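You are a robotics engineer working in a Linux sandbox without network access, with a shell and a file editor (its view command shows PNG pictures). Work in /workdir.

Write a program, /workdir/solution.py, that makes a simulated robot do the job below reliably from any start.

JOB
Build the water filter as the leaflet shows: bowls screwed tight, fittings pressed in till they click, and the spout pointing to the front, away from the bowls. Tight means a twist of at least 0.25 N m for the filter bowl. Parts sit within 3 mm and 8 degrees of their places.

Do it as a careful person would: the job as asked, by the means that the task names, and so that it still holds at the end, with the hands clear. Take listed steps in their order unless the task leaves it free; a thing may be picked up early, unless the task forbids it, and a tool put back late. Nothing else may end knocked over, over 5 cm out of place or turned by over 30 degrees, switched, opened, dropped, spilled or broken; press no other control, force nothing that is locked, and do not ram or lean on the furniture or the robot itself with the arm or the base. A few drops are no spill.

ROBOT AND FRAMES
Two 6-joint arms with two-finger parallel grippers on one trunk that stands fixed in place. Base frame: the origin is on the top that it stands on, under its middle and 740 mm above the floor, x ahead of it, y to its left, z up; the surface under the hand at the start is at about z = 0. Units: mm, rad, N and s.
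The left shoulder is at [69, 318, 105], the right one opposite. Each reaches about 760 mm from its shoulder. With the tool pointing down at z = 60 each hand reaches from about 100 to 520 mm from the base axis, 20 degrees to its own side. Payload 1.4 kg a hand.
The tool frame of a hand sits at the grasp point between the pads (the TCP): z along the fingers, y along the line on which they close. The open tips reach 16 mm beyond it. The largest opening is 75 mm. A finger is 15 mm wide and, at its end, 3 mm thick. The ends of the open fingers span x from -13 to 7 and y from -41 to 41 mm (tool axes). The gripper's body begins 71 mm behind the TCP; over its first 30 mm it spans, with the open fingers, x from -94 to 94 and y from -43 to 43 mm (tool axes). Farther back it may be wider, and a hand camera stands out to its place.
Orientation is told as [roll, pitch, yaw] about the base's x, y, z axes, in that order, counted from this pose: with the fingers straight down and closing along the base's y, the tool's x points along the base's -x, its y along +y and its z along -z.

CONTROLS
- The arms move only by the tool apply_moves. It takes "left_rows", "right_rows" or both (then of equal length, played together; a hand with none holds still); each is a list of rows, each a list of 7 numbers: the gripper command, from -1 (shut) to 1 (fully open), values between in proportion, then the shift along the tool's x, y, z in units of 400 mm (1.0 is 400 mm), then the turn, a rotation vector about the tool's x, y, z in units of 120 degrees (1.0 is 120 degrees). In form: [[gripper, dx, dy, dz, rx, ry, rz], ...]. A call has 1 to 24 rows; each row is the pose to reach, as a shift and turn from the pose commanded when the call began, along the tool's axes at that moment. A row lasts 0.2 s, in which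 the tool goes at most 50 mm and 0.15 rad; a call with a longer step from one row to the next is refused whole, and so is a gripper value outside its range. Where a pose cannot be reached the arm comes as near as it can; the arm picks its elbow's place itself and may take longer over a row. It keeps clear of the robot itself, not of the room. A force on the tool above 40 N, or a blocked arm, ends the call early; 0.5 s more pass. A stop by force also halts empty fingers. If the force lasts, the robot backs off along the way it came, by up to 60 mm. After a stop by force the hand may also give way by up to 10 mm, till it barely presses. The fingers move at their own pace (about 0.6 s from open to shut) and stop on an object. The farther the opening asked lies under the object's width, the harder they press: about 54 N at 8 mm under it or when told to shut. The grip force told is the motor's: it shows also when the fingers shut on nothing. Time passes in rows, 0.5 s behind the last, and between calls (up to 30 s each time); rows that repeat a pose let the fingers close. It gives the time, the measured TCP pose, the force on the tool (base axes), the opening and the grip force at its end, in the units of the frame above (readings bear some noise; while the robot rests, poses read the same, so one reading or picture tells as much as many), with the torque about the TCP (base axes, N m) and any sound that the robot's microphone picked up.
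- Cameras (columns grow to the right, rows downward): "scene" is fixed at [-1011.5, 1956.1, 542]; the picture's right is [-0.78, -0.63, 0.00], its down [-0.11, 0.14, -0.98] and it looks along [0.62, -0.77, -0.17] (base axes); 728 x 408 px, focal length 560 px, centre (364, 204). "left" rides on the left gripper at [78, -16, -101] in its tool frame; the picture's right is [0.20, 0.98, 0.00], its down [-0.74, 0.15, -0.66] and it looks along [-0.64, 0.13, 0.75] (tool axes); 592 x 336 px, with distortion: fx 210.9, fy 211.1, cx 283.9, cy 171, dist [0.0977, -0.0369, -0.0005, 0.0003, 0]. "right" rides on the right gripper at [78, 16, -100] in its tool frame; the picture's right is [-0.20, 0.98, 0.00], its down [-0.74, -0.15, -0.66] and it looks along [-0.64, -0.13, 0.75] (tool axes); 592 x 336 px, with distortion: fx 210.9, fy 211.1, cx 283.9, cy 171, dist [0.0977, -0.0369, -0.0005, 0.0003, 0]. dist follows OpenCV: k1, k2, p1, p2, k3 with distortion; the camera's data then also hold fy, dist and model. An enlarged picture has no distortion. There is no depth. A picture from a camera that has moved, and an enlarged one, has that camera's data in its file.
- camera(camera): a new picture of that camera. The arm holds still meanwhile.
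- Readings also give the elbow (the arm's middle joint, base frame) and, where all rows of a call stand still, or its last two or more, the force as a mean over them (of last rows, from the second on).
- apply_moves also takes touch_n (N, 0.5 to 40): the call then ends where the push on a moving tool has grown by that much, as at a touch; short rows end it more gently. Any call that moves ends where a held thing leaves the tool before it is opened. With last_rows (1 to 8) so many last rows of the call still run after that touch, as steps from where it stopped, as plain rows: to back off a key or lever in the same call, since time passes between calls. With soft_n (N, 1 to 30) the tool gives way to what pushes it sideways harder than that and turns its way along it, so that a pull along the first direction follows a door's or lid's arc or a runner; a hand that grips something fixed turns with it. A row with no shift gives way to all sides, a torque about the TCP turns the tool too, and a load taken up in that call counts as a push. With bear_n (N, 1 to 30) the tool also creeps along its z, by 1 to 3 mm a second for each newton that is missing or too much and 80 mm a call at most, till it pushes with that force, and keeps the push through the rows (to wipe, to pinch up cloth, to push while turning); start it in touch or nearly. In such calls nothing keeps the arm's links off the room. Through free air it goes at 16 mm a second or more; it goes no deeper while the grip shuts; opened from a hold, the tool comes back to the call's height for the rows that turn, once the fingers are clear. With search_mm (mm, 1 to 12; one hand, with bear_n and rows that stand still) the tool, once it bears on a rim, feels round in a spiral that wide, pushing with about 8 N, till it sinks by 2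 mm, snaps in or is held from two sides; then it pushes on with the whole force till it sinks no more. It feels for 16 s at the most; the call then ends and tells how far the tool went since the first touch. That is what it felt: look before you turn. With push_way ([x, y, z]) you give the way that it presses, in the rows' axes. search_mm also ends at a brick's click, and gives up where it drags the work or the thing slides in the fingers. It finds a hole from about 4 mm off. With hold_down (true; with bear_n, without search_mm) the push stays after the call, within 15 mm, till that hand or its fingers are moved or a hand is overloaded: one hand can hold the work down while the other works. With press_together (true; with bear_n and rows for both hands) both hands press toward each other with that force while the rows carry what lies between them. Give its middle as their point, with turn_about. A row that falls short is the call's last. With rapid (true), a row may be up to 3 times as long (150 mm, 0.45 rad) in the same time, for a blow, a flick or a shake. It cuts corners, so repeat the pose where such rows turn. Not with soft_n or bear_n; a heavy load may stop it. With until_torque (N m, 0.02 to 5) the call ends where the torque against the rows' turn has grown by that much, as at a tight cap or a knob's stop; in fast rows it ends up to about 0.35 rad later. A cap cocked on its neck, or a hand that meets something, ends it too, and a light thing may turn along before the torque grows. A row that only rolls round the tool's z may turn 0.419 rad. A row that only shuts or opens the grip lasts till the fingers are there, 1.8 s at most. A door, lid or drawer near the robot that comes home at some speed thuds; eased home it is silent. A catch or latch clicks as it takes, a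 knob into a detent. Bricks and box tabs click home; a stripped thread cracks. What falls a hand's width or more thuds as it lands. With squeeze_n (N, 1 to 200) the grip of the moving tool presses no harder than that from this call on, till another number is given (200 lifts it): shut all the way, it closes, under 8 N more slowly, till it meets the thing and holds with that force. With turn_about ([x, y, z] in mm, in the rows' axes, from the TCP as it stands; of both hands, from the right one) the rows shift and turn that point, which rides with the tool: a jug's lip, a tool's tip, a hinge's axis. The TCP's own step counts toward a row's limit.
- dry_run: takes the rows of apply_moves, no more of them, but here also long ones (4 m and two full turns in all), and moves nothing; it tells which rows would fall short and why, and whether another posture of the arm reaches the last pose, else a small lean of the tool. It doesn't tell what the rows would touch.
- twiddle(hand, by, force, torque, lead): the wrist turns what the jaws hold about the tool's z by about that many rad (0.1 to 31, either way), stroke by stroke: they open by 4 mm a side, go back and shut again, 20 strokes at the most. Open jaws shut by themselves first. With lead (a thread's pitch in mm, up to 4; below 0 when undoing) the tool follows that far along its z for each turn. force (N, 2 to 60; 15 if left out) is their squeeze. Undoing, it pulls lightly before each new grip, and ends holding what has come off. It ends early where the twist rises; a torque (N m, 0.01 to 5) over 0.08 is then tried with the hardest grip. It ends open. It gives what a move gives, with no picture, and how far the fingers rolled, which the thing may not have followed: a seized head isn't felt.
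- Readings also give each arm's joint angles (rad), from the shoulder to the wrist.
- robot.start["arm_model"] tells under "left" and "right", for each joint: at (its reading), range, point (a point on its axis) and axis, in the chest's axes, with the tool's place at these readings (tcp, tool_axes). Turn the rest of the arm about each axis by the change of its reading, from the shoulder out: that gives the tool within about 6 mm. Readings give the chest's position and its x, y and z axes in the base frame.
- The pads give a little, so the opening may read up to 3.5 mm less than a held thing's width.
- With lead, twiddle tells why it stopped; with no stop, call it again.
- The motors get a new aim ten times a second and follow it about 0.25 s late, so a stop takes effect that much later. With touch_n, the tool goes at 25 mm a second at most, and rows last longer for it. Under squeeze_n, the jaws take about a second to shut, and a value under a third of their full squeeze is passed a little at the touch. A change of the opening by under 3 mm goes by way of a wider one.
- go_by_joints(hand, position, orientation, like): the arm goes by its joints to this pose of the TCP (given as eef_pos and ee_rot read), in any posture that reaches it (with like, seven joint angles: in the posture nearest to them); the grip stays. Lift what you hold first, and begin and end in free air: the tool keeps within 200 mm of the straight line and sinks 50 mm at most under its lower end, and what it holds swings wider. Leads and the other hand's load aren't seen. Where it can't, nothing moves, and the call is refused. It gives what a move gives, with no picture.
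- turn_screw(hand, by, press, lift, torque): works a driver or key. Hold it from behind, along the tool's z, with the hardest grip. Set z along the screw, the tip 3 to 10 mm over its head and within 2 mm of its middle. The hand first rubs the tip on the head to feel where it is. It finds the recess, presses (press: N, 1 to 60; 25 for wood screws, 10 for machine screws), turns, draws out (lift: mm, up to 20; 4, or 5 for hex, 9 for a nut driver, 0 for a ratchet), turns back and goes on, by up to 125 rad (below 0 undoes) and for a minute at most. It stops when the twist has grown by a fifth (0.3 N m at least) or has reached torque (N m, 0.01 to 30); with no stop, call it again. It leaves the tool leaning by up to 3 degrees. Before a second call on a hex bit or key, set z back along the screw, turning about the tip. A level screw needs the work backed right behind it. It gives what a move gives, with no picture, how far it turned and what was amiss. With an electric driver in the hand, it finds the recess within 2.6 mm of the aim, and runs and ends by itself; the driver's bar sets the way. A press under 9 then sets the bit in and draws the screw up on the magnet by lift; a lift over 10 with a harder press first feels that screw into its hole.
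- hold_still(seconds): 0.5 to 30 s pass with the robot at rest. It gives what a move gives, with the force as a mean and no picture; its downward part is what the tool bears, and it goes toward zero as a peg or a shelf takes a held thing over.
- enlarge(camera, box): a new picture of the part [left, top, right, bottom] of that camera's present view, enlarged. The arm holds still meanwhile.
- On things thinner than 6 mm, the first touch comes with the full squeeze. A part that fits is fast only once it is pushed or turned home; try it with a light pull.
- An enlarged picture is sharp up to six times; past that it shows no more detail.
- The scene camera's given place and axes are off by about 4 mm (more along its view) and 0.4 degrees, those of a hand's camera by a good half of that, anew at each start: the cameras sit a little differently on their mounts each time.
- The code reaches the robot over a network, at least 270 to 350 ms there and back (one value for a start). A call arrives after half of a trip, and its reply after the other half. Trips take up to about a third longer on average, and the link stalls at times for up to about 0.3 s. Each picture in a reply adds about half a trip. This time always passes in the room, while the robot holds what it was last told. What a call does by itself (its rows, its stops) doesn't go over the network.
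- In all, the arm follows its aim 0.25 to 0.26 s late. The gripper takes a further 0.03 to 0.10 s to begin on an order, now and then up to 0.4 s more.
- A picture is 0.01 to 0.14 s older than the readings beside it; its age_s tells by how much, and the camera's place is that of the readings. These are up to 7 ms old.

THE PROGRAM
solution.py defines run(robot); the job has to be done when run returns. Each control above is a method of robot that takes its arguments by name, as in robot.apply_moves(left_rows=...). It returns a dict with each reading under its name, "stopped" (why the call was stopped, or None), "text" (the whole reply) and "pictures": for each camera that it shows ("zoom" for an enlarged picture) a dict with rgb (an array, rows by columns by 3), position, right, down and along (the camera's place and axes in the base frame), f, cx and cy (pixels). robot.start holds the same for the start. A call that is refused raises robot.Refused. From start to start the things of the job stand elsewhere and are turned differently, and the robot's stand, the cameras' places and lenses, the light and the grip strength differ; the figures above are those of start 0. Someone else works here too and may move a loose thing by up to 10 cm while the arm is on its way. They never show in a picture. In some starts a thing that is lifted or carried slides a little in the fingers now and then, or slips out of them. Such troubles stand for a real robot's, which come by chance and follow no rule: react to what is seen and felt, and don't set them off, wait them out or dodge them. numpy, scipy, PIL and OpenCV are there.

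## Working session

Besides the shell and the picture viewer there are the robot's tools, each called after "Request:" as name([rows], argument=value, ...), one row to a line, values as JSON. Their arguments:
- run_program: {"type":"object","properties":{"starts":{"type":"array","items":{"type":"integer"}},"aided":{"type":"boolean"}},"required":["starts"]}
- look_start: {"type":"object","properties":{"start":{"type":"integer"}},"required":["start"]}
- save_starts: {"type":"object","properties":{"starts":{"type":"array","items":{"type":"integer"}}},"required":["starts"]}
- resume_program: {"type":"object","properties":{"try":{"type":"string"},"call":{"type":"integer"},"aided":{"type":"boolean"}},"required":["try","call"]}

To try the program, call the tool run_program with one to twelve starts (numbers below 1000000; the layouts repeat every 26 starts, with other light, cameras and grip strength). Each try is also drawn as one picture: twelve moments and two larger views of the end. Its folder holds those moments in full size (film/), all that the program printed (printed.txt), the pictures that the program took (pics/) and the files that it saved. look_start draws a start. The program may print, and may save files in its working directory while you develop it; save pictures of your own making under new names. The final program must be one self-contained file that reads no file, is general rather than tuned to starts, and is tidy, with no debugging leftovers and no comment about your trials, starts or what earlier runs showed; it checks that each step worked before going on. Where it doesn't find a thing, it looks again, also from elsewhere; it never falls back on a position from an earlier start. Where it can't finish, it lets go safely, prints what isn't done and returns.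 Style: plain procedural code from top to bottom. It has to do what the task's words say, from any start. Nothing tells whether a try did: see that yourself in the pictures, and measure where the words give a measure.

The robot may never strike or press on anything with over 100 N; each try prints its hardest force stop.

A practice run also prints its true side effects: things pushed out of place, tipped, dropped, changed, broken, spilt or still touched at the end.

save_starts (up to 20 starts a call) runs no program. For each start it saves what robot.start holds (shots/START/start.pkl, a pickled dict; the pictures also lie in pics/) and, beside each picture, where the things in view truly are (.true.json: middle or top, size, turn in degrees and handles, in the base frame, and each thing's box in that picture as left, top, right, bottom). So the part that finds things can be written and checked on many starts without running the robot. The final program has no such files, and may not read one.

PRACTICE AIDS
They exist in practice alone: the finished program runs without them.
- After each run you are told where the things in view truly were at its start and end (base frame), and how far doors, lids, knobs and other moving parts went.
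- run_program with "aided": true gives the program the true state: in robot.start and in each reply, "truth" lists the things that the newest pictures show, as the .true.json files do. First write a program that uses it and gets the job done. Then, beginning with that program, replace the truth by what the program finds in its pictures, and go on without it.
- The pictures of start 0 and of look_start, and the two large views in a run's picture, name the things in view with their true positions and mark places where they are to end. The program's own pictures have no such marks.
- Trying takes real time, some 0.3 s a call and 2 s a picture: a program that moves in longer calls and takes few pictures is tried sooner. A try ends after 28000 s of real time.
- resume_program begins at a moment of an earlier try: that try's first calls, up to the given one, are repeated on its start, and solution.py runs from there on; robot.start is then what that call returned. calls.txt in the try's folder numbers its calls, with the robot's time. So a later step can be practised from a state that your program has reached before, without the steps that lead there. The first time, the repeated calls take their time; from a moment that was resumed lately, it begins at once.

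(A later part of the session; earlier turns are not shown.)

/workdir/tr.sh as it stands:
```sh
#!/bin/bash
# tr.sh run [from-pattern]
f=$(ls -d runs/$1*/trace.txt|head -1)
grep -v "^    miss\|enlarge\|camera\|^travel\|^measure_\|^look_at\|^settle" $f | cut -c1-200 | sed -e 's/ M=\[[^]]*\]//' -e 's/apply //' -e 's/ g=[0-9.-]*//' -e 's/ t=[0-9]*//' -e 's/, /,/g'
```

```bash
cd /workdir && cat dev/m1.py; echo ------; cat dev/m2.py; echo -----; cat dev/close.py; echo ----; cat dev/common.py; cat D.py t3.py
```

```text
def run(robot):
    robot=Proxy(robot)
    restore('/workdir/runs/021_start1/state_440.pkl',robot)
    _QUIET[0]=False
    take_readings(robot.start)
    def rel(): return six(inv(S)@load_pose(hand))
    name,kind,colour,seat=STEPS[9];hand='left';arm=ARMS[hand]
    S=look_at_work(hand,seat);log('at',rel())
    def tr(): log('TRUTH',[t for t in _LAST.get('truth',[]) if 'bowl' in t['name'] and abs(t.get('centre',t.get('top'))[1]-187)<30])
    tr()
    held=arm['held']
    B=load_pose(hand);n=inv(S)@B;z=n[2,3]
    spin0=np.arctan2(n[1,0],n[0,0]);g=inv(S@shift(0,0,z)@about(2,spin0))@tool_now(hand);held['in_hand']=inv(g)
    lo,hi=spin0-120*DEG,spin0
    a=spin0;total=0
    def torque():
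        r=tool_now(hand)[:3,3]-S[:3,3];T=arm['moment'][2]+np.cross(r,arm['force'])[2]/1000
        return 'F %s M %s | read %.2f'%(arm['force'].tolist(),arm['moment'].tolist(),T),T
    step=0.2;tight=0
    for stroke in range(6):
        while a-0.1>=lo:
            path=reachable(hand,S@shift(0,0,z)@about(2,a-np.linspace(0,step,3)[1:])@g);a-=step;total+=step
            follow(hand,path,jacobian(hand,path[-1],S[:3,3]).T@[0,0,-3,0,0,0],learn=0)
            n=inv(S)@load_pose(hand);z=n[2,3];txt,T=torque();behind=((np.arctan2(n[1,0],n[0,0])-a+np.pi)%(2*np.pi)/DEG-180)
            log('S %.2f'%total,rel()[:3],'behind %.1f'%behind,txt,WORLD['heard'])
            if T>0.25: step=0.05
            if T>0.25 and round(total/0.05)%3==0: take_view(hand);tr();checkpoint()
            if abs(T)>2.5 or behind>20 or WORLD['heard'].count('crack'):
                take_view(hand);tr();checkpoint();return
        set_opening(hand,73)
        path=reachable(hand,S@shift(0,0,z)@about(2,np.linspace(a,hi,12)[1:])@g);a=hi
        follow(hand,path);log('back',rel())
        set_opening(hand,0)
        take_view(hand);log('seen',rel(),torque()[0]);tr();checkpoint()
------
def run(robot):
    robot=Proxy(robot)
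    k=K
    d=pickle.load(open(f'/workdir/tmp/stock{k}.pkl','rb'));ARMS.update(d.pop('arms'));WORLD.update(d,fitted=[],robot=robot,heard='',sightings=[])
    for a in ARMS.values():
        a.update(sag=np.zeros(6),way=np.zeros(6),held=None,lost=False)
    take_readings(robot.start)
    sp=[p for p in WORLD['loose'] if p['kind']=='spout'][0]
    views=look_around(middle_of('spout',sp['pose']),55,6)
    pickle.dump(dict(views=[slim(v) for v in views],arms=ARMS,base=WORLD['base'],sightings=[],pose=sp['pose']),open('survey.pkl','wb'))
-----
def run(robot):
    try:
        views=load_survey('/workdir/runs/011_start1/survey.pkl',robot)
    except Exception as e:
        print('cannot read',e);return
    take_readings(robot.start)
    M=WORLD['base']@inv(shift(450,97,0)@about(2,-84*DEG))
    WORLD['fixtures']=[block(shift(300, 100, 0), (400, 700, 135)), block(shift(700, 100, 0), (130, 700, 300))]
    out=[]
    for name,hand,c,r,h in [('spout','right',(238,-108),45,131),('nipple','right',(184,-25),14,46),('knob','right',(309,16),15,33),('bowl','right',(406,-180),30,107),('ring','left',(218,224),30,25),('black','left',(330,285),20,85),('white','left',(425,373),20,85)]:
        if name=='ring': park('right')
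        p=place(M,[(*c,h/2)])
        q=RANDOM.uniform([-1.9,-0.9,0.5,-0.5,-1.4,-1.95],[1.9,1.3,2.6,1.45,1.4,1.95],(100000,6))
        cam=tool_at(hand,q)@camera_mount(hand)
        loc=place(inv(cam),p)[:,0];d=np.linalg.norm(loc,axis=1)
        k=(d<360)&(loc[:,2]>0.8*d)&(loc[:,1]<0)
        q,cam,d=q[k],cam[k],d[k]
        k=clearance(hand,q,75,thing_obstacles()+robot_obstacles(hand))>20
        q,cam,d=q[k],cam[k],d[k]
        ray=unit(p-cam[:,:3,3]);done=[]
        pts=place(M,[(c[0]+a*r,c[1]+b*r,z) for a in(-1,1) for b in(-1,1) for z in(0,h)])
        ok=sight_quality(hand,q,pts)[0].min(1)>0
        for n in range(3):
            s=(ok+0.01)*(1.3+ray[:,2]*(1 if n<2 else -1))*200/d
            for o in done: s=s*np.clip(np.linalg.norm(ray-o,axis=1),0,1)
            i=s.argmax();done.append(ray[i]);travel(hand,q[i])
            out.append((name,slim(take_view(hand,pts))))
    pickle.dump(out,open('close.pkl','wb'))
----
import pickle,time,json,glob,os,sys
np.set_printoptions(precision=1,suppress=True,linewidth=170)
def slim(v): return {k:x for k,x in v.items() if k not in('tone','open','colours','balanced')}
def truth_of(start):
    T={}
    for f in glob.glob(f'/workdir/shots/{start%26}/pics/*.true.json'):
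        j=json.load(open(f))['things']
        for t in j: T[(t['name'],tuple(t.get('centre',t.get('top',[0]))))]=t
    return list(T.values())
def load_survey(path,robot=None):
    d=pickle.load(open(path,'rb'))
    ARMS.update(d['arms'])
    for a in ARMS.values(): a['held']=None
    WORLD.update(robot=robot,base=d['base'],fitted=[],loose=[],heard='',doubted=[],clutter=None,sightings=d['sightings'],
                 fixtures=[block(shift(300, 100, 0), (400, 700, 145)), block(shift(700, 100, 0), (130, 700, 300))])
    return [prepare(v) for v in d['views']]
def true_to_mine(start):
    b=[t for t in truth_of(start) if t['name']=='filter base'][0]
    return WORLD['base']@inv(shift(*b['centre'][:2],0)@about(2,b['yaw']*DEG))
def overlay(view,shape,frame,img=None,scale=1,colour=(255,255,0)):
    cam=view_camera(view)
    img=cv2.resize(view['rgb'],None,fx=scale,fy=scale,interpolation=cv2.INTER_CUBIC) if img is None else img
    p,_=outline(shape,place(inv(frame),cam[:3,3]),view['f'])
    loc=place(inv(cam)@frame,p)
    for u,v in (to_pixels(view,loc[loc[:,2]>10])+0.5)*scale-0.5:
        if abs(u)<5000 and abs(v)<5000: cv2.circle(img,(int(u*16),int(v*16)),8,colour,-1,cv2.LINE_AA,4)
    return img
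def save_grid(name,imgs,cols):
    h=max(i.shape[0] for i in imgs);w=max(i.shape[1] for i in imgs)
    out=np.zeros((h*((len(imgs)+cols-1)//cols),w*cols,3),np.uint8)
    for k,i in enumerate(imgs): out[k//cols*h:k//cols*h+i.shape[0],k%cols*w:k%cols*w+i.shape[1]]=i
    cv2.imwrite(name,out[...,::-1])
def draw_world(area=None,views=None,z=20):
    area=area or chart(views,(-40,-340),(660,700))
    level(area,z,0);img=np.clip(area['planes'][6.5*round(z/6.5)]['rgb']*140,0,255).astype(np.uint8)[::-1,::-1].copy()
    img=cv2.resize(img,None,fx=1.7,fy=1.7);x1,y1=area['spots'][-1,-1]
    for frame,half,rnd,_ in WORLD['fixtures']+solid_things():
        if rnd: P=np.array([(half[0]*np.cos(a),half[0]*np.sin(a),s*half[2]) for a in np.arange(16)*np.pi/8 for s in(-1,1)])
        else: P=np.array(list(itertools.product(*[(-h,h) for h in half])))
        P=place(frame,P);px=np.c_[(y1-P[:,1]),(x1-P[:,0])]*1.7/CELL
        cv2.polylines(img,[cv2.convexHull(px.astype(np.int32))],True,(255,255,0) if rnd else (255,0,255),1)
    return img
def raw_edges(shape,eye,steps):
    P=[];Dd=[]
    for (body,at),st in zip(shape,steps):
        p,d=lathe_edges(body,place(inv(at),eye),st);P.append(place(at,p));Dd.append(d@at[:3,:3].T)
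    return np.vstack(P),np.vstack(Dd)
def refine_shape(make,par,free,items,doubt,rounds=4,spread0=1.5):
    """items: [view, pose]"""
    for rnd in range(rounds):
        shape=make(**par);H=np.eye(len(free))*0.3;g=np.zeros(len(free));sc=[]
        for it in items:
            v=it[0];r=fit([v],shape,it[1],doubt,1.5);it[1]=r['pose'];sc.append(r['score'])
            if r['score']<0.3: continue
            cam=view_camera(v);F=inv(cam)@it[1];eye=inv(F)[:3,3]
            steps=[max(1.0,4*np.linalg.norm(place(inv(at),eye))/v['f']) for _,at in shape]
            p,d=raw_edges(shape,eye,steps)
            rays=p[:,None]+unit(eye-p)[:,None]*np.r_[0.7,1.5:15:1.5,15:120:5][:,None];k=pick(v['open'],to_pixels(v,place(F,p)))>.99
            for body,at in shape: k&=~is_inside(body,place(inv(at),rays)).any(1)
            px=to_pixels(v,place(F,p[k]));n=unit(to_pixels(v,place(F,p[k]+.1*d[k]))-px+1e-9)[:,::-1]*[1,-1]
            s=v['f']/np.linalg.norm(place(F,p[k]),axis=1).mean();sp=max(1,(spread0 if rnd<2 else .5)*s*.5)
            off,dis=find_edges(v,px,n,sp)
            pulls=np.stack([((to_pixels(v,place(F,p[k]+.01*e))-px)*n).sum(1) for e in np.eye(3)],1)/.01
            A=np.c_[pulls,np.cross(p[k],pulls)];B=[]
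            for name in free:
                p2=raw_edges(make(**dict(par,**{name:par[name]+1e-5})),eye,steps)[0]
                B.append(((p2[k]-p[k])*pulls).sum(1)/1e-5 if len(p2)==len(p) else 0*off)
            B=np.array(B).T;w=dis/(1+4*(off/sp)**2)/sp**2
            AA=A.T@(A*w[:,None])+np.diag(1/np.square(doubt));AB=A.T@(B*w[:,None])
            H+=B.T@(B*w[:,None])-AB.T@inv(AA)@AB;g+=B.T@(w*off)-AB.T@inv(AA)@(A.T@(w*off))
        for name,x in zip(free,np.linalg.solve(H,g)): par[name]+=1.3*x
        print('%.3f'%np.mean(sc),{k:round(float(par[k]),2) for k in free})
    print('  sd',np.sqrt(np.diag(inv(H))).round(2).tolist())
    return par
def six(f): return (to_six(f)/[1,1,1,DEG,DEG,DEG]).round(1).tolist()
def load_view(run,n):
    d=pickle.load(open(glob.glob(f'/workdir/runs/{run}*/v{n}.pkl')[0],'rb'))
    for h in SIDE: ARMS.setdefault(h,{}).update(d['arms'][h])
    WORLD.update(d['world'])
    return prepare(d['view'])
def pinned(run,nz,nw,seat,kind,held=True):
    w=load_view(run,nw) if nw else None;v=load_view(run,nz)
    f=WORLD['base']@seat;hid=part_rods(kind,f)
    for s in (4,2,1.2,1): r=fit([v]+([w] if w else []),moved(inv(seat),BASE),f,(8,8,8,.03,.03,.03),s,hid);f=r['pose']
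    return v,f
import glob as _g
for _f in sorted(_g.glob('/workdir/src/*.py'))+['/workdir/dev/common.py']:
    exec(compile(open(_f).read(),_f,'exec'))
from D import *
for k in sys.argv[1:]:
    d=pickle.load(open(f'tmp/stock{k}.pkl','rb'));ARMS.update(d.pop('arms'));WORLD.update(d,fitted=[],variety=0);o=[];t=time.time()
    for name,kind,colour,seat in STEPS:
        for n in range(5):
            try: p=plan_step(kind,colour,seat)
            except Trouble as e: o.append(kind[:2]+'FAIL');break
            g=p['grasp'];txt='%s%.2f%s%d'%(p['part']['kind'][:2],p['worth'],p['hand'][0],np.arccos(-g[2,2])/DEG)
            if p['station'] is None: o.append(txt);WORLD['loose']=[q for q in WORLD['loose'] if q is not p['part']];break
            o.append(txt+'->(%d,%d,%d)'%(*middle_of(p['part']['kind'],p['station'])[:2],np.arccos(p['station'][2,2])/DEG));p['part']['pose']=p['station']
        WORLD['fitted'].append(dict(kind=kind,seat=seat))
    print(k,'%.0fs'%(time.time()-t),*o)
```

```bash
cd /workdir && ./tr.sh 022 | head -120; ls runs/022_start1 runs/021_start1 | head -60
```

```text
    fit 1v 2b s=0.55 n=370 d=[-0.0,0.2,0.0,0.1,-0.0,-0.1]
    fit 1v 2b s=0.56 n=370 d=[-0.0,0.0,0.0,0.0,0.0,-0.0]
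    fit 2v 16b s=0.66 n=664 d=[-1.8,0.8,-0.1,-0.1,0.6,-0.2]
    fit 2v 16b s=0.66 n=667 d=[-0.0,0.0,0.0,-0.0,0.0,0.0]
at [0.3,-0.0,2.1,0.0,-0.3,161.1]
TRUTH [{'name': 'filter bowl','centre': [463.0,187.0,94.0],'size': [55.0,55.0,107.0],'yaw': -47.0,'tilt': 0,'foot_top_z': [41.0,148.0]}]
  #443 l n=4 p=[454.7,182.1,112.8] F=[1.7,-4.0,3.1] w=53.5
S 0.20 [0.3,0.3,1.9] behind 1.2 F [1.7,-4.0,3.1] M [0.04,-0.37,0.09] | read 0.14 
  #444 l n=4 p=[454.1,184.0,111.7] F=[2.3,-3.0,2.0] w=53.5
S 0.40 [0.7,0.5,1.4] behind 1.3 F [2.3,-3.0,2.0] M [-0.09,-0.4,0.11] | read 0.15 
  #445 l n=4 p=[453.6,186.0,111.4] F=[3.4,-2.4,4.2] w=53.5
S 0.60 [1.2,0.0,1.6] behind 1.2 F [3.4,-2.4,4.2] M [-0.1,-0.31,0.12] | read 0.16 
  #446 l n=4 p=[454.0,188.3,110.9] F=[3.3,-2.6,3.0] w=53.5
S 0.80 [1.2,-0.3,1.5] behind 1.7 F [3.3,-2.6,3.0] M [-0.23,-0.3,0.11] | read 0.14 
  #447 l n=4 p=[454.6,190.3,110.2] F=[3.1,-2.3,4.5] w=53.5
S 1.00 [1.2,-0.5,1.2] behind 1.4 F [3.1,-2.3,4.5] M [-0.24,-0.15,0.11] | read 0.13 
  #448 l n=4 p=[455.6,192.2,109.9] F=[4.5,-2.1,2.5] w=53.4
S 1.20 [1.3,-0.6,1.4] behind 1.2 F [4.5,-2.1,2.5] M [-0.14,0.3,0.14] | read 0.15 
  #449 l n=4 p=[456.8,193.6,109.0] F=[-2.8,0.2,1.3] w=53.4
S 1.40 [1.6,-1.0,0.8] behind 1.5 F [-2.8,0.2,1.3] M [-0.2,0.19,0.13] | read 0.14 
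  #450 l n=4 p=[458.5,195.2,108.5] F=[-3.6,0.6,1.0] w=53.4
S 1.60 [1.4,-0.8,0.7] behind 1.6 F [-3.6,0.6,1.0] M [-0.18,0.18,0.13] | read 0.15 
  #451 l n=4 p=[460.3,196.1,108.3] F=[-3.9,-1.4,1.6] w=53.4
S 1.80 [1.4,-0.9,0.7] behind 1.6 F [-3.9,-1.4,1.6] M [0.02,0.47,0.1] | read 0.14 
  #452 l n=4 p=[462.0,196.8,108.3] F=[-3.3,-1.3,2.0] w=53.2
S 2.00 [0.9,-1.1,0.8] behind 1.5 F [-3.3,-1.3,2.0] M [0.12,0.48,0.12] | read 0.15 
  #453 l n=4 p=[457.7,197.9,100.9] F=[-3.8,-0.9,0.0] w=73.3
  #454 l n=24 p=[455.7,177.5,114.4] F=[-4.1,4.1,-2.5] w=73.3
back [0.5,0.3,3.0,0.1,-0.2,161.3]
  #455 l n=4 p=[455.4,177.6,114.1] F=[-4.2,4.2,0.4] w=53.5
seen [0.7,-0.0,2.7,-0.2,-0.3,161.9] F [-4.2,4.2,0.4] M [-0.26,-0.09,-0.05] | read -0.12
TRUTH [{'name': 'filter bowl','centre': [463.0,187.0,93.0],'size': [55.0,55.0,107.0],'yaw': -160.0,'tilt': 0,'foot_top_z': [40.0,147.0]}]
CHECKPOINT 456 
  #457 l n=4 p=[454.4,181.7,113.3] F=[2.8,-3.9,3.8] w=53.2
S 2.20 [0.9,0.1,2.5] behind 1.2 F [2.8,-3.9,3.8] M [-0.03,-0.45,0.09] | read 0.15 
  #458 l n=4 p=[453.4,184.0,112.5] F=[2.1,-3.7,3.7] w=53.2
S 2.40 [1.1,-0.7,2.1] behind 1.2 F [2.1,-3.7,3.7] M [-0.2,-0.48,0.11] | read 0.16 
  #459 l n=4 p=[453.1,186.0,112.2] F=[3.2,-3.2,4.1] w=53.2
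S 2.60 [1.4,-0.7,2.4] behind 1.4 F [3.2,-3.2,4.1] M [-0.11,-0.29,0.09] | read 0.14 
  #460 l n=4 p=[453.4,188.3,111.2] F=[3.3,-2.6,2.9] w=53.2
S 2.80 [1.4,-0.5,1.9] behind 1.5 F [3.3,-2.6,2.9] M [-0.28,-0.26,0.12] | read 0.16 
  #461 l n=4 p=[453.8,190.7,110.7] F=[3.0,-2.1,3.2] w=53.2
S 3.00 [1.2,-1.1,1.8] behind 0.9 F [3.0,-2.1,3.2] M [-0.24,-0.16,0.11] | read 0.13 
  #462 l n=4 p=[454.9,192.3,110.4] F=[4.7,-1.1,3.9] w=53.2
S 3.20 [1.5,-1.2,1.9] behind 1.4 F [4.7,-1.1,3.9] M [-0.22,0.33,0.1] | read 0.10 
  #463 l n=4 p=[456.3,194.1,109.1] F=[-3.6,1.1,0.1] w=53.2
S 3.40 [1.4,-1.3,1.0] behind 1.2 F [-3.6,1.1,0.1] M [-0.3,0.08,0.15] | read 0.15 
  #464 l n=4 p=[457.9,195.4,109.0] F=[-3.9,-0.1,2.2] w=53.2
S 3.60 [1.4,-1.5,1.2] behind 1.2 F [-3.9,-0.1,2.2] M [-0.25,0.08,0.14] | read 0.16 
  #465 l n=4 p=[459.7,196.6,108.6] F=[-6.6,-2.2,1.6] w=53.2
S 3.80 [0.8,-1.5,1.0] behind 2.6 F [-6.6,-2.2,1.6] M [-0.05,-0.45,0.77] | read 0.83 
  #466 l n=4 p=[460.2,196.8,108.6] F=[-8.4,-2.8,0.3] w=52.9
S 3.85 [0.7,-1.9,1.0] behind 3.4 F [-8.4,-2.8,0.3] M [-0.02,-0.81,1.12] | read 1.20 
  #467 l n=4 p=[460.7,196.9,108.5] F=[-9.0,-3.6,0.2] w=52.9
S 3.90 [1.0,-2.1,1.0] behind 4.4 F [-9.0,-3.6,0.2] M [0.04,-0.83,1.42] | read 1.51 
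TRUTH [{'name': 'filter bowl','centre': [463.0,187.0,93.0],'size': [55.0,55.0,107.0],'yaw': 95.0,'tilt': 0,'foot_top_z': [39.0,146.0]}]
CHECKPOINT 468 
  #469 l n=4 p=[461.2,197.1,108.7] F=[-8.2,-4.1,0.8] w=52.9
S 3.95 [1.2,-2.0,1.3] behind 5.8 F [-8.2,-4.1,0.8] M [0.1,-0.85,1.71] | read 1.80 
  #470 l n=4 p=[463.4,198.0,108.4] F=[-6.0,-5.5,0.7] w=52.9
S 4.00 [0.4,-0.5,1.0] behind 5.7 F [-6.0,-5.5,0.7] M [0.24,-0.44,1.64] | read 1.71 
  #471 l n=4 p=[458.0,201.5,99.4] F=[-3.2,-0.6,-0.6] w=73.0
  #472 l n=24 p=[453.0,176.9,113.3] F=[-5.2,5.5,-0.9] w=73.0
back [1.1,-2.8,1.8,-0.2,0.2,161.0]
  #473 l n=4 p=[454.7,175.7,112.6] F=[-6.2,6.1,-0.7] w=52.6
seen [2.7,-0.9,1.2,-0.5,-0.3,161.4] F [-6.2,6.1,-0.7] M [-0.59,-0.41,-0.45] | read -0.57
TRUTH [{'name': 'filter bowl','centre': [465.0,188.0,92.0],'size': [55.0,55.0,107.0],'yaw': 92.0,'tilt': 0,'foot_top_z': [39.0,146.0]}]
CHECKPOINT 474 
  #475 l n=4 p=[454.6,177.9,112.7] F=[1.4,-6.8,5.1] w=52.2
S 4.05 [3.8,-1.0,1.4] behind 1.9 F [1.4,-6.8,5.1] M [0.39,-0.18,0.67] | read 0.75 
TRUTH [{'name': 'filter bowl','centre': [465.0,188.0,92.0],'size': [55.0,55.0,107.0],'yaw': 92.0,'tilt': 0,'foot_top_z': [39.0,146.0]}]
CHECKPOINT 476 
  #477 l n=4 p=[453.8,178.0,112.9] F=[1.5,-7.3,4.8] w=51.8
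S 4.10 [4.3,-1.2,1.8] behind 3.3 F [1.5,-7.3,4.8] M [0.33,-0.21,1.07] | read 1.16 
  #478 l n=4 p=[452.6,178.1,112.7] F=[0.5,-7.2,5.6] w=51.4
S 4.15 [5.2,-2.2,1.7] behind 3.5 F [0.5,-7.2,5.6] M [0.38,-0.15,1.22] | read 1.30 
  #479 l n=4 p=[451.5,178.1,113.1] F=[1.2,-9.2,6.0] w=51.4
S 4.20 [5.9,-2.9,2.3] behind 4.0 F [1.2,-9.2,6.0] M [0.41,0.18,1.61] | read 1.73 
TRUTH [{'name': 'filter bowl','centre': [465.0,188.0,92.0],'size': [55.0,55.0,107.0],'yaw': 91.0,'tilt': 0,'foot_top_z': [39.0,146.0]}]
CHECKPOINT 480 
  #481 l n=4 p=[450.8,178.3,112.8] F=[1.1,-9.3,6.9] w=51.4
S 4.25 [6.5,-3.6,2.1] behind 4.7 F [1.1,-9.3,6.9] M [0.46,0.32,1.72] | read 1.85 
  #482 l n=4 p=[448.0,178.9,112.6] F=[-1.6,-5.8,4.8] w=49.9
S 4.30 [6.3,-7.5,1.9] behind 2.4 F [-1.6,-5.8,4.8] M [-0.02,-0.57,0.69] | read 0.76 
  #483 l n=4 p=[446.7,179.2,112.5] F=[-1.5,-5.0,4.8] w=49.4
S 4.35 [6.3,-8.9,1.9] behind 2.8 F [-1.5,-5.0,4.8] M [-0.18,-0.57,0.81] | read 0.88 
TRUTH [{'name': 'filter bowl','centre': [465.0,188.0,92.0],'size': [55.0,55.0,107.0],'yaw': 90.0,'tilt': 0,'foot_top_z': [39.0,146.0]}]
CHECKPOINT 484 
  #485 l n=4 p=[445.6,179.7,112.5] F=[-4.2,-4.9,5.8] w=48.8
S 4.40 [6.2,-9.9,2.0] behind 3.2 F [-4.2,-4.9,5.8] M [-0.11,-0.54,0.9] | read 0.94 
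  #486 l n=4 p=[444.6,180.1,112.0] F=[-3.3,-6.1,6.7] w=48.3
S 4.45 [6.2,-10.8,1.6] behind 4.1 F [-3.3,-6.1,6.7] M [0.14,-0.49,1.15] | read 1.23 
  #487 l n=4 p=[440.6,181.2,112.2] F=[-4.5,-3.2,6.9] w=43.6
S 4.50 [5.6,-16.5,1.8] behind 1.3 F [-4.5,-3.2,6.9] M [-0.47,-0.61,0.39] | read 0.42 
TRUTH [{'name': 'filter bowl','centre': [466.0,189.0,93.0],'size': [55.0,55.0,107.0],'yaw': 90.0,'tilt': 0,'foot_top_z': [39.0,146.0]}]
CHECKPOINT 488 
  #489 l n=4 p=[439.4,181.9,112.2] F=[-3.4,-2.1,6.1] w=42.8
S 4.55 [5.2,-18.0,1.8] behind 2.2 F [-3.4,-2.1,6.1] M [-0.54,-0.54,0.49] | read 0.51 
  #490 l n=4 p=[438.7,183.0,112.1] F=[-3.8,-3.2,6.6] w=41.7
S 4.60 [4.5,-18.3,1.9] behind 2.5 F [-3.8,-3.2,6.6] M [-0.42,-0.53,0.58] | read 0.63 
  #491 l n=4 p=[421.9,189.0,108.9] F=[-0.3,-1.4,0.5] w=0.0 stopped in row 4 (left hand): the held thing left the tool; the commanded pose is now the measure
runs/021_start1:
calls.txt
film
film.png
lags.pkl
o301.jpg
o303.jpg
o309.jpg
o310.jpg
o315.jpg
o316.jpg
o322.jpg
o323.jpg
o334.jpg
o335.jpg
o349.jpg
o350.jpg
o364.jpg
o365.jpg
o379.jpg
o380.jpg
o394.jpg
o395.jpg
o409.jpg
o410.jpg
o424.jpg
o425.jpg
o439.jpg
o440.jpg
pics
printed.txt
solution.py
state_306.pkl
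state_310.pkl
state_316.pkl
state_323.pkl
state_335.pkl
state_350.pkl
state_365.pkl
state_380.pkl
state_395.pkl
state_410.pkl
state_425.pkl
state_440.pkl
trace.txt
v301.pkl
v303.pkl
v309.pkl
v310.pkl
v315.pkl
v316.pkl
v322.pkl
v323.pkl
v334.pkl
v335.pkl
v349.pkl
v350.pkl
v364.pkl
v365.pkl
v379.pkl
```

```bash
cd /workdir && for r in 016 017 018 019 020 021; do echo "== $r"; f=$(ls -d runs/${r}_*/solution.py); awk '/^def run\(robot\)/{p=1} p' $f | head -60; done
```

```text
== 016
def run(robot):
    robot=Proxy(robot)
    restore('/workdir/runs/014_start1/state_109.pkl',robot)
    take_readings(robot.start)
    hand='left';arm=ARMS[hand]
    R=np.random.default_rng(1)
    for k,(x,y,z,lean,yaw) in enumerate([(406,137,150,20,-30),(200,150,150,20,-60),(480,300,200,35,30),(330,0,150,25,40)]):
        tool=shift(x,y,z)@about(2,yaw*DEG)@about(1,-lean*DEG)@DOWN
        travel(hand,reachable(hand,shift(0,0,15)@tool))
        for i in range(4):
            g=shift(*R.uniform(-3,3,3))@tool;o=[]
            for t in range(4):
                settle(hand,g,(0,0,8),0.01,(8,0,25),1);o.append(miss(hand,g,(8,0,25)))
            print(k,*o)
== 017
def run(robot):
    robot=Proxy(robot)
    restore('/workdir/runs/014_start1/state_109.pkl',robot)
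    _QUIET[0]=False
    take_readings(robot.start)
    for name,kind,colour,seat in STEPS[len(WORLD['fitted']):9]:
        best=None
        for part in [p for p in WORLD['loose'] if (p['kind'],p['colour'])==(kind,colour)]:
            at={h:station_worth(h,part,WORLD['base']@seat,RISE[kind]) for h in SIDE}
            pl=direct_plan(part,part['pose'],at)
            if best is None or pl[0]>best[0][0]: best=pl,part
        (w,hand,f,g),part=best
        log('PLAN',name,w,hand,six(g));park(other_hand(hand))
        pick_up(hand,part,g);checkpoint()
        bring_over(hand,seat)
        S=WORLD['base']@seat
        def rel(): return six(inv(S)@load_pose(hand))[:3]
        glide(hand,tool_for(hand,S@shift(0,0,ENTRY[kind]+9)))
        S=look_at_work(hand,seat);log('at',rel());checkpoint()
        ok=enter(hand,S@shift(0,0,ENTRY[kind]));log('entered',ok,rel())
        if not ok: print(name,'not in');take_view(hand,extent(kind,S,10));return
        now=inv(S)@load_pose(hand)
        goal=tool_for(hand,S@shift(now[0,3],now[1,3],6 if kind=='ring' else 0));glide(hand,goal,3,learn=0);log('at',rel())
        for F in {'ring':(),'cartridge':(3,)}.get(kind,(5,9,13,18,24)):
            if WORLD['heard']: break
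            push(hand,goal,S[:3,3],F,rest=3);log('F',F,rel(),WORLD['heard'])
        WORLD['heard']=''
        push(hand,goal,S[:3,3],1);log('0',rel())
        look_at_work(hand,seat)
        let_go(hand)
        v=take_view(hand,extent(kind,S,10));S2=measure_seat(hand,[take_view(hand),v],seat);fit_part([v],kind,S2,(1,1,3,.02,.02,.02))
        WORLD['fitted'].append(dict(kind=kind,seat=seat));checkpoint()
== 018
def run(robot):
    robot=Proxy(robot)
    restore('/workdir/runs/017_start1/state_186.pkl',robot)
    views=[prepare(v) for v in pickle.load(open('/workdir/tmp/start1/survey.pkl','rb'))['views']]
    area=chart(views,(0,0),(4,4))
    WORLD['fixtures']=[f for f in WORLD['fixtures'] if f[1][2]>=20 or f[0][1,3]<80]+[b for p in WORLD['loose'] if p['kind']=='ring' for b in ring_stand(area,p['pose'])]
    _QUIET[0]=False
    take_readings(robot.start)
    for name,kind,colour,seat in STEPS[len(WORLD['fitted']):10]:
        best=None
        for part in [p for p in WORLD['loose'] if (p['kind'],p['colour'])==(kind,colour)]:
            at={h:station_worth(h,part,WORLD['base']@seat@shift(0,0,6*(kind=='ring')),RISE[kind]) for h in SIDE}
            pl=direct_plan(part,part['pose'],at)
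            if best is None or pl[0]>best[0][0]: best=pl,part
        (w,hand,f,g),part=best
        log('PLAN',name,w,hand,six(g));park(other_hand(hand))
        pick_up(hand,part,g);checkpoint()
        bring_over(hand,seat)
        S=WORLD['base']@seat
        def rel(): return six(inv(S)@load_pose(hand))[:3]
        if kind=='bowl':
            S=look_at_work(hand,seat);log('at',rel());checkpoint();return
        glide(hand,tool_for(hand,S@shift(0,0,ENTRY[kind]+9)))
        S=look_at_work(hand,seat);log('at',rel());checkpoint()
        ok=enter(hand,S@shift(0,0,ENTRY[kind]));log('entered',ok,rel())
        if not ok: print(name,'not in');take_view(hand,extent(kind,S,10));return
        now=inv(S)@load_pose(hand)
        goal=tool_for(hand,S@shift(now[0,3],now[1,3],6 if kind=='ring' else 0));glide(hand,goal,3,learn=0);log('at',rel())
        for F in {'ring':(),'cartridge':(3,)}.get(kind,(5,9,13,18,24)):
            if WORLD['heard']: break
            push(hand,goal,S[:3,3],F,rest=3);log('F',F,rel(),WORLD['heard'])
        WORLD['heard']=''
        if kind!='ring':
            push(hand,goal,S[:3,3],1);log('0',rel())
            look_at_work(hand,seat)
        let_go(hand)
        v=take_view(hand,extent(kind,S,10));S2=measure_seat(hand,[take_view(hand),v],seat);fit_part([v],kind,S2,(1,1,3,.02,.02,.02),2,base_obstacles())
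        WORLD['fitted'].append(dict(kind=kind,seat=seat));checkpoint()
== 019
def run(robot):
    robot=Proxy(robot)
    restore('/workdir/runs/018_start1/state_289.pkl',robot)
    _QUIET[0]=False
    take_readings(robot.start)
    def rel(): return six(inv(S)@load_pose(hand))
    hand='left';name,kind,colour,seat=STEPS[8]
    S=look_at_work(hand,seat)
    ok=enter(hand,S@shift(0,0,ENTRY[kind]));log('entered',ok,rel())
    now=inv(S)@load_pose(hand)
    goal=tool_for(hand,S@shift(now[0,3],now[1,3],0));glide(hand,goal,3,learn=0);push(hand,goal,S[:3,3],3);log('at',rel())
    let_go(hand);WORLD['fitted'].append(dict(kind=kind,seat=seat));checkpoint()
    name,kind,colour,seat=STEPS[9]
    best=None
    for part in [p for p in WORLD['loose'] if (p['kind'],p['colour'])==(kind,colour)]:
        at={h:station_worth(h,part,WORLD['base']@seat,RISE[kind]) for h in SIDE}
        pl=direct_plan(part,part['pose'],at)
        if best is None or pl[0]>best[0][0]: best=pl,part
    (w,hand,f,g),part=best
    log('PLAN',name,w,hand,six(g),np.arccos(-g[2,2])/DEG);park(other_hand(hand))
    pick_up(hand,part,g);checkpoint()
    bring_over(hand,seat)
    S=look_at_work(hand,seat);log('at',rel());checkpoint()
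    ok=enter(hand,S@shift(0,0,98.5));log('entered',ok,rel())
    if not ok: return
    glide(hand,tool_for(hand,S@shift(0,0,ENTRY[kind]+9)),7);log('at',rel())
    S=look_at_work(hand,seat);log('at',rel());checkpoint()
    ok=enter(hand,S@shift(0,0,ENTRY[kind]));log('entered',ok,rel())
    now=inv(S)@load_pose(hand)
    goal=tool_for(hand,S@shift(now[0,3],now[1,3],now[2,3]-2))
    for F in (2,4,6):
        push(hand,goal,S[:3,3],F);log('at',rel())
    S=look_at_work(hand,seat);log('at',rel());checkpoint()
== 020
def run(robot):
    robot=Proxy(robot)
    restore('/workdir/runs/019_start1/state_324.pkl',robot)
    _QUIET[0]=False
    take_readings(robot.start)
    def rel(): return six(inv(S)@load_pose(hand))
    hand='left';name,kind,colour,seat=STEPS[9];arm=ARMS[hand]
    S=look_at_work(hand,seat);held=arm['held']
    g=inv(held['in_hand']);B=load_pose(hand);z=(inv(S)@B)[2,3]
    spin0=np.arctan2((inv(S)@B)[1,0],(inv(S)@B)[0,0])
    spins=spin0+np.arange(-180,180,10)*DEG
    w=rate(hand,kind,S@shift(0,0,4)@about(2,spins)@g,0,station_obstacles(held,S))
    log(w.round(2).tolist())
    ok=w>0.3;i=j=18
    while ok[i-1]: i-=1
    while ok[j+1]: j+=1
    lo,hi=spins[i],spins[j];log('range',(lo-spin0)/DEG,(hi-spin0)/DEG)
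    a=spin0;total=0
    def torque():
        q=joints_now(hand);J=jacobian(hand,q,place(S,[0,0,0]))
        t=STIFFNESS*(arm['order']-arm['read']-arm['sag']-arm['way']*friction(hand,q))
        W=np.linalg.solve(J.T,t);r=tool_now(hand)[:3,3]-S[:3,3]
        return 'lagW %s Tz %.2f | read %.2f'%(W[:3],-W[5]/1000,arm['moment'][2]+np.cross(r,arm['force'])[2]/1000),-W[5]/1000
    for stroke in range(14):
        while a-0.1>=lo:
            path=reachable(hand,S@shift(0,0,z)@about(2,a-np.linspace(0,0.15,4)[1:])@g);a-=0.15;total+=0.15
            follow(hand,path,jacobian(hand,path[-1],S[:3,3]).T@[0,0,-3,0,0,0],learn=0)
            n=inv(S)@load_pose(hand);z=n[2,3];txt,T=torque()
            log('S %.2f'%total,rel()[:3],'behind %.1f'%((np.arctan2(n[1,0],n[0,0])-a+np.pi)%(2*np.pi)/DEG-180),txt,WORLD['heard'])
            if T>0.45:
                look_at_work(hand,seat);log(rel());checkpoint();return
        set_opening(hand,73)
        path=reachable(hand,S@shift(0,0,z)@about(2,np.linspace(a,hi,12)[1:])@g);a=hi
        follow(hand,path);log('back',rel())
        set_opening(hand,0)
        S=look_at_work(hand,seat);g=inv(held['in_hand']);z=(inv(S)@load_pose(hand))[2,3];log('seen',rel());checkpoint()
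== 021
def run(robot):
    robot=Proxy(robot)
    restore('/workdir/runs/019_start1/state_298.pkl',robot)
    _QUIET[0]=False
    take_readings(robot.start)
    def rel(): return six(inv(S)@load_pose(hand))
    name,kind,colour,seat=STEPS[9]
    best=None
    for part in [p for p in WORLD['loose'] if (p['kind'],p['colour'])==(kind,colour)]:
        at={h:station_worth(h,part,WORLD['base']@seat,RISE[kind]) for h in SIDE}
        pl=direct_plan(part,part['pose'],at)
        if best is None or pl[0]>best[0][0]: best=pl,part
    (w,hand,f,g),part=best;arm=ARMS[hand]
    log('PLAN',name,w,hand,six(g),np.arccos(-g[2,2])/DEG);park(other_hand(hand))
    pick_up(hand,part,g);checkpoint()
    bring_over(hand,seat)
    S=look_at_work(hand,seat);log('at',rel());checkpoint()
    ok=enter(hand,S@shift(0,0,98.5));log('entered',ok,rel())
    if not ok: return
    glide(hand,tool_for(hand,S@shift(0,0,ENTRY[kind]+9)),7);log('at',rel())
    S=look_at_work(hand,seat);log('at',rel());checkpoint()
    ok=enter(hand,S@shift(0,0,ENTRY[kind]));log('entered',ok,rel())
    now=inv(S)@load_pose(hand)
    goal=tool_for(hand,S@shift(now[0,3],now[1,3],now[2,3]-2))
    push(hand,goal,S[:3,3],4);log('at',rel())
    S=look_at_work(hand,seat);log('at',rel());checkpoint()
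    def tr(): log('TRUTH',[t for t in _LAST.get('truth',[]) if 'bowl' in t['name'] and abs(t.get('centre',t.get('top'))[1]-187)<30])
    tr()
    held=arm['held']
    g=inv(held['in_hand']);B=load_pose(hand);z=(inv(S)@B)[2,3]
    spin0=np.arctan2((inv(S)@B)[1,0],(inv(S)@B)[0,0])
    spins=spin0+np.arange(-180,180,10)*DEG
    w=rate(hand,kind,S@shift(0,0,4)@about(2,spins)@g,0,station_obstacles(held,S))
    ok=w>0.3;i=j=18
    while ok[i-1]: i-=1
    while ok[j+1]: j+=1
    lo,hi=spins[i],spins[j];log('range',(lo-spin0)/DEG,(hi-spin0)/DEG)
    a=spin0;total=0
    def torque():
        q=joints_now(hand);J=jacobian(hand,q,place(S,[0,0,0]))
        t=STIFFNESS*(arm['order']-arm['read']-arm['sag']-arm['way']*friction(hand,q))
        W=np.linalg.solve(J.T,t);r=tool_now(hand)[:3,3]-S[:3,3];T=arm['moment'][2]+np.cross(r,arm['force'])[2]/1000
        return 'lagW %s Tz %.2f | read %.2f'%(W[:3],-W[5]/1000,T),T
    for stroke in range(8):
        while a-0.1>=lo:
            path=reachable(hand,S@shift(0,0,z)@about(2,a-np.linspace(0,0.2,4)[1:])@g);a-=0.2;total+=0.2
            follow(hand,path,jacobian(hand,path[-1],S[:3,3]).T@[0,0,-3,0,0,0],learn=0)
            n=inv(S)@load_pose(hand);z=n[2,3];txt,T=torque();behind=((np.arctan2(n[1,0],n[0,0])-a+np.pi)%(2*np.pi)/DEG-180)
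            log('S %.2f'%total,rel()[:3],'behind %.1f'%behind,txt,WORLD['heard'])
            if abs(T)>0.4 or behind>8:
                look_at_work(hand,seat);log(rel());tr();checkpoint();return
        set_opening(hand,73)
        path=reachable(hand,S@shift(0,0,z)@about(2,np.linspace(a,hi,12)[1:])@g);a=hi
        follow(hand,path);log('back',rel())
        set_opening(hand,0)
        S=look_at_work(hand,seat);g=inv(held['in_hand']);z=(inv(S)@load_pose(hand))[2,3];log('seen',rel());tr();checkpoint()
```

View /workdir/runs/021_start1/film.png

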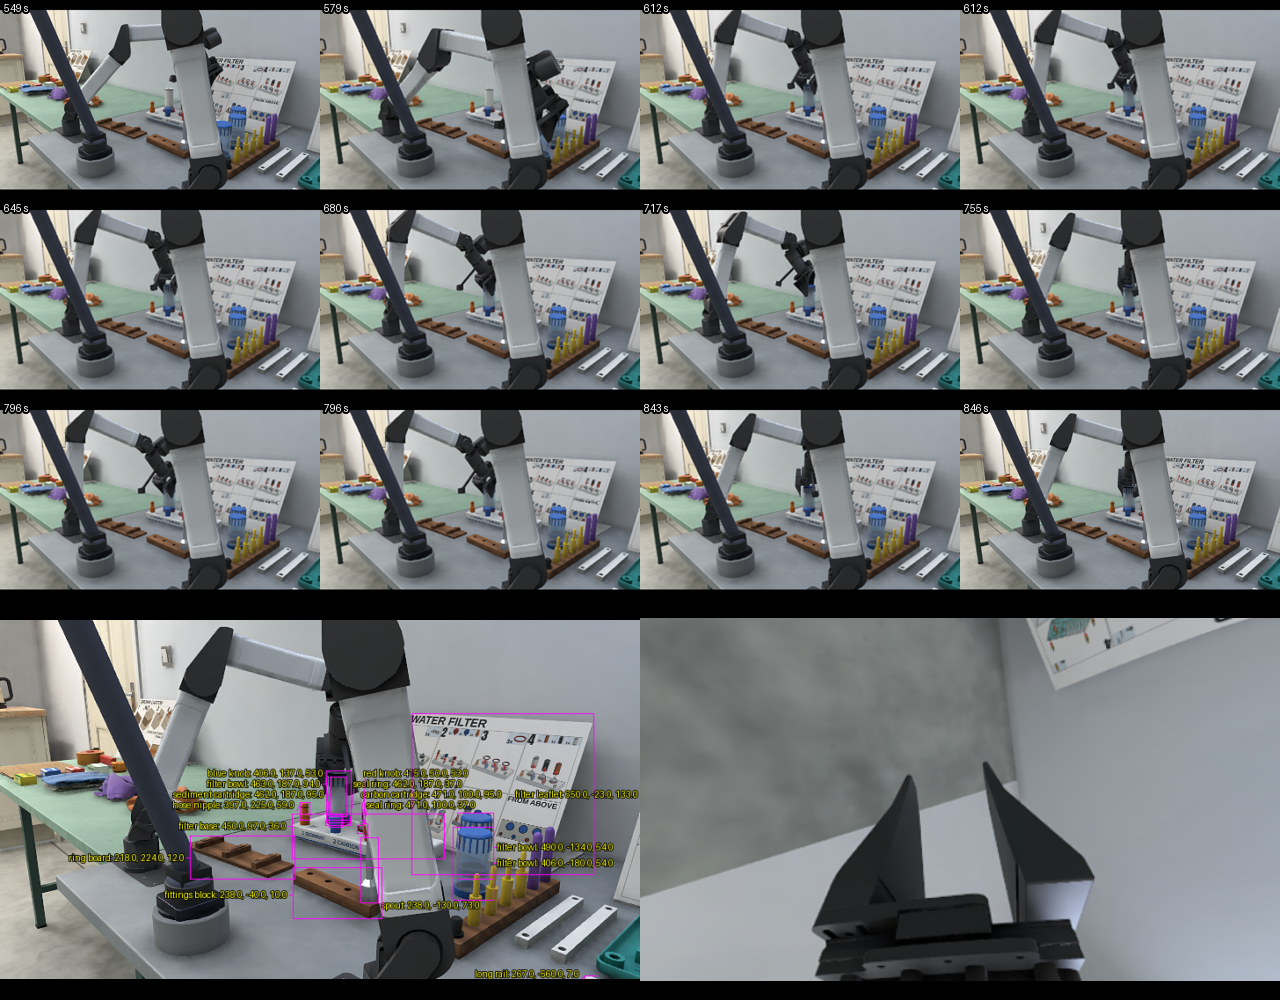

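```bash
cd /workdir && ls -ld --time-style=full-iso runs/010* runs/011* runs/012* | awk '{print $7,$9}'; ls -l --time-style=full-iso runs/011_*/solution.py runs/011_*/survey.pkl runs/010_start0/solution.py| awk '{print $7,$9}'; for r in runs/011_*; do tail -1 $r/calls.txt | cut -c1-80; done; ./tr.sh 021 | sed -n 1,60p
```

```text
11:57:35.880485225 runs/010_start0
11:57:45.516485577 runs/010_start1
12:03:22.172497882 runs/011_start0
12:04:12.668499727 runs/011_start1
12:04:23.352500118 runs/011_start12
12:03:51.620498958 runs/011_start14
12:04:33.692500496 runs/011_start2
12:03:22.876497908 runs/011_start22
12:04:24.376500155 runs/011_start25
12:04:15.428499828 runs/011_start3
12:03:26.428498037 runs/011_start4
12:03:23.148497918 runs/011_start9
12:09:58.452512366 runs/012_start1
11:53:30.072182635 runs/010_start0/solution.py
11:59:50.137468071 runs/011_start0/solution.py
12:03:02.956497180 runs/011_start0/survey.pkl
12:00:14.397011345 runs/011_start1/solution.py
12:03:54.664499069 runs/011_start1/survey.pkl
12:00:16.116118292 runs/011_start12/solution.py
12:04:06.996499520 runs/011_start12/survey.pkl
12:00:14.656289649 runs/011_start14/solution.py
12:03:31.364498218 runs/011_start14/survey.pkl
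12:00:36.678326857 runs/011_start2/solution.py
12:04:19.808499988 runs/011_start2/survey.pkl
11:59:54.195101389 runs/011_start22/solution.py
12:03:06.420497306 runs/011_start22/survey.pkl
12:00:37.092856532 runs/011_start25/solution.py
12:04:09.520499612 runs/011_start25/survey.pkl
12:00:22.882494919 runs/011_start3/solution.py
12:03:59.224499236 runs/011_start3/survey.pkl
11:59:57.803152364 runs/011_start4/solution.py
12:03:06.936497325 runs/011_start4/survey.pkl
11:59:51.671340969 runs/011_start9/solution.py
12:03:02.896497177 runs/011_start9/survey.pkl
75 165.4 s apply_moves
79 174.7 s apply_moves
80 182.2 s apply_moves
72 157.3 s apply_moves
78 169.1 s apply_moves
77 158.7 s apply_moves
74 166.8 s apply_moves
75 165.6 s apply_moves
74 160.8 s apply_moves
79 162.0 s apply_moves
PLAN bowl 1 0.7834847515823911 left [-0.7,0.4,75.4,37.7,140.8,-11.9] 35.00000000000001
pick_up left bowl
  #299 l n=10 p=[334.0,-197.2,329.6] F=[1.3,-3.9,0.9] w=71.0
  #300 l n=11 p=[276.0,-173.4,137.3] F=[1.0,0.9,-0.1] w=71.0
    fit 1v 2b s=0.70 n=332 d=[-0.1,1.0,0.5,0.1,0.0,-0.0]
    fit 1v 2b s=0.71 n=331 d=[-0.0,0.0,0.0,-0.0,-0.0,-0.0]
  #302 l n=5 p=[293.5,-179.1,108.8] F=[-0.6,0.9,2.6] w=71.0
    fit 1v 2b s=0.72 n=307 d=[0.2,-0.3,0.0,0.0,-0.1,-0.0]
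    fit 1v 2b s=0.72 n=307 d=[0.0,0.0,-0.0,-0.0,0.0,-0.0]
  #304 l n=7 p=[308.2,-190.6,83.1] F=[-4.3,8.6,-2.2] w=71.0
  #305 l n=4 p=[308.6,-192.5,83.4] F=[-3.1,8.1,0.1] w=52.4
  #306 l n=6 p=[308.5,-189.9,110.3] F=[-5.3,10.1,-3.7] w=52.4
CHECKPOINT 306 
bring_over left
  #307 l n=7 p=[310.7,-105.1,278.7] F=[2.8,-4.9,4.2] w=52.4
  #308 l n=15 p=[460.7,189.2,222.1] F=[2.8,-2.4,1.0] w=52.4
    fit 1v 2b s=0.73 n=324 d=[-0.3,-1.1,0.5,-0.2,0.1,0.2]
    fit 1v 2b s=0.73 n=323 d=[-0.0,-0.1,0.0,-0.1,0.0,0.0]
    fit 2v 16b s=0.82 n=123 d=[-0.7,-0.8,-0.2,-0.1,0.1,0.3]
    fit 2v 16b s=0.81 n=123 d=[-0.1,-0.2,0.1,-0.1,0.1,0.1]
at [-0.7,-1.6,107.2,0.0,0.9,119.6]
CHECKPOINT 310 
enter left
  #311 l n=7 p=[461.4,186.2,221.8] F=[4.8,-1.8,3.1] w=52.4
  #312 l n=7 p=[459.7,187.4,217.3] F=[6.0,-1.3,3.4] w=52.4
  #313 l n=8 p=[462.1,186.5,207.3] F=[-1.8,0.6,0.4] w=52.4
entered True [-0.2,0.7,92.4,-0.0,0.7,119.8]
  #314 l n=12 p=[461.6,185.8,136.5] F=[5.4,-2.0,0.9] w=52.4
at [0.4,1.0,21.8,-0.0,0.2,119.8]
    fit 1v 2b s=0.56 n=329 d=[-0.1,0.2,0.1,0.1,0.1,-0.1]
    fit 1v 2b s=0.57 n=329 d=[0.0,0.0,0.0,0.0,-0.0,-0.0]
    fit 2v 16b s=0.71 n=638 d=[-1.4,0.7,0.6,-0.1,0.4,-0.0]
    fit 2v 16b s=0.71 n=639 d=[-0.0,-0.0,0.0,-0.0,0.0,0.0]
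at [0.9,-0.5,21.0,-0.5,0.2,120.2]
CHECKPOINT 316 
enter left
  #317 l n=7 p=[461.8,186.7,137.6] F=[0.5,1.5,2.1] w=52.4
  #318 l n=7 p=[460.5,185.2,133.4] F=[0.3,0.2,2.5] w=52.4
  #319 l n=7 p=[461.1,186.7,134.3] F=[-0.6,1.8,1.4] w=52.4
  #320 l n=8 p=[462.2,187.2,124.0] F=[-2.8,1.0,2.5] w=52.4
entered True [0.0,-0.7,8.4,-0.4,0.9,120.1]
push left 4
  #321 l n=3 p=[461.5,186.6,123.9] F=[5.5,-2.8,6.1] w=52.4
at [-0.2,0.5,8.4,0.2,-0.5,120.1]
    fit 1v 2b s=0.57 n=329 d=[-0.1,0.1,0.1,0.1,0.4,-0.1]
    fit 1v 2b s=0.58 n=329 d=[-0.0,0.0,0.0,0.0,-0.0,-0.0]
    fit 2v 16b s=0.69 n=751 d=[-1.0,-0.1,-0.1,-0.4,0.5,-0.1]
    fit 2v 16b s=0.68 n=753 d=[0.0,-0.0,0.0,-0.0,0.0,0.0]
at [-0.6,0.7,9.1,-0.1,-0.5,120.2]
CHECKPOINT 323 
TRUTH [{'name': 'filter bowl','centre': [463.0,187.0,102.0],'size': [55.0,55.0,107.0],'yaw': 107.0,'tilt': 0,'foot_top_z': [48.0,155.0]}]
range -80.0 40.00000000000001
  #324 l n=5 p=[462.5,188.9,123.7] F=[4.0,-2.1,3.6] w=52.4
S 0.20 [0.2,0.7,9.3] behind 0.6 lagW [ 6.7 -2.2  1. ] Tz -0.08 | read 0.11 
  #325 l n=5 p=[463.1,189.2,122.9] F=[1.6,-0.2,3.6] w=52.4
S 0.40 [0.0,0.3,8.9] behind 0.7 lagW [ 2.2 -0.3 -1.4] Tz 0.13 | read 0.09 
  #326 l n=5 p=[463.8,189.3,122.4] F=[-3.4,-0.6,2.4] w=52.4
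S 0.60 [0.4,0.7,8.7] behind 1.0 lagW [ 5.  -0.5  0. ] Tz 0.35 | read 0.11 
  #327 l n=5 p=[464.3,189.4,122.1] F=[-4.1,0.6,1.1] w=52.4
S 0.80 [0.4,0.6,8.6] behind 1.1 lagW [ 5.3 -0.2  0.1] Tz 0.52 | read 0.07 
```

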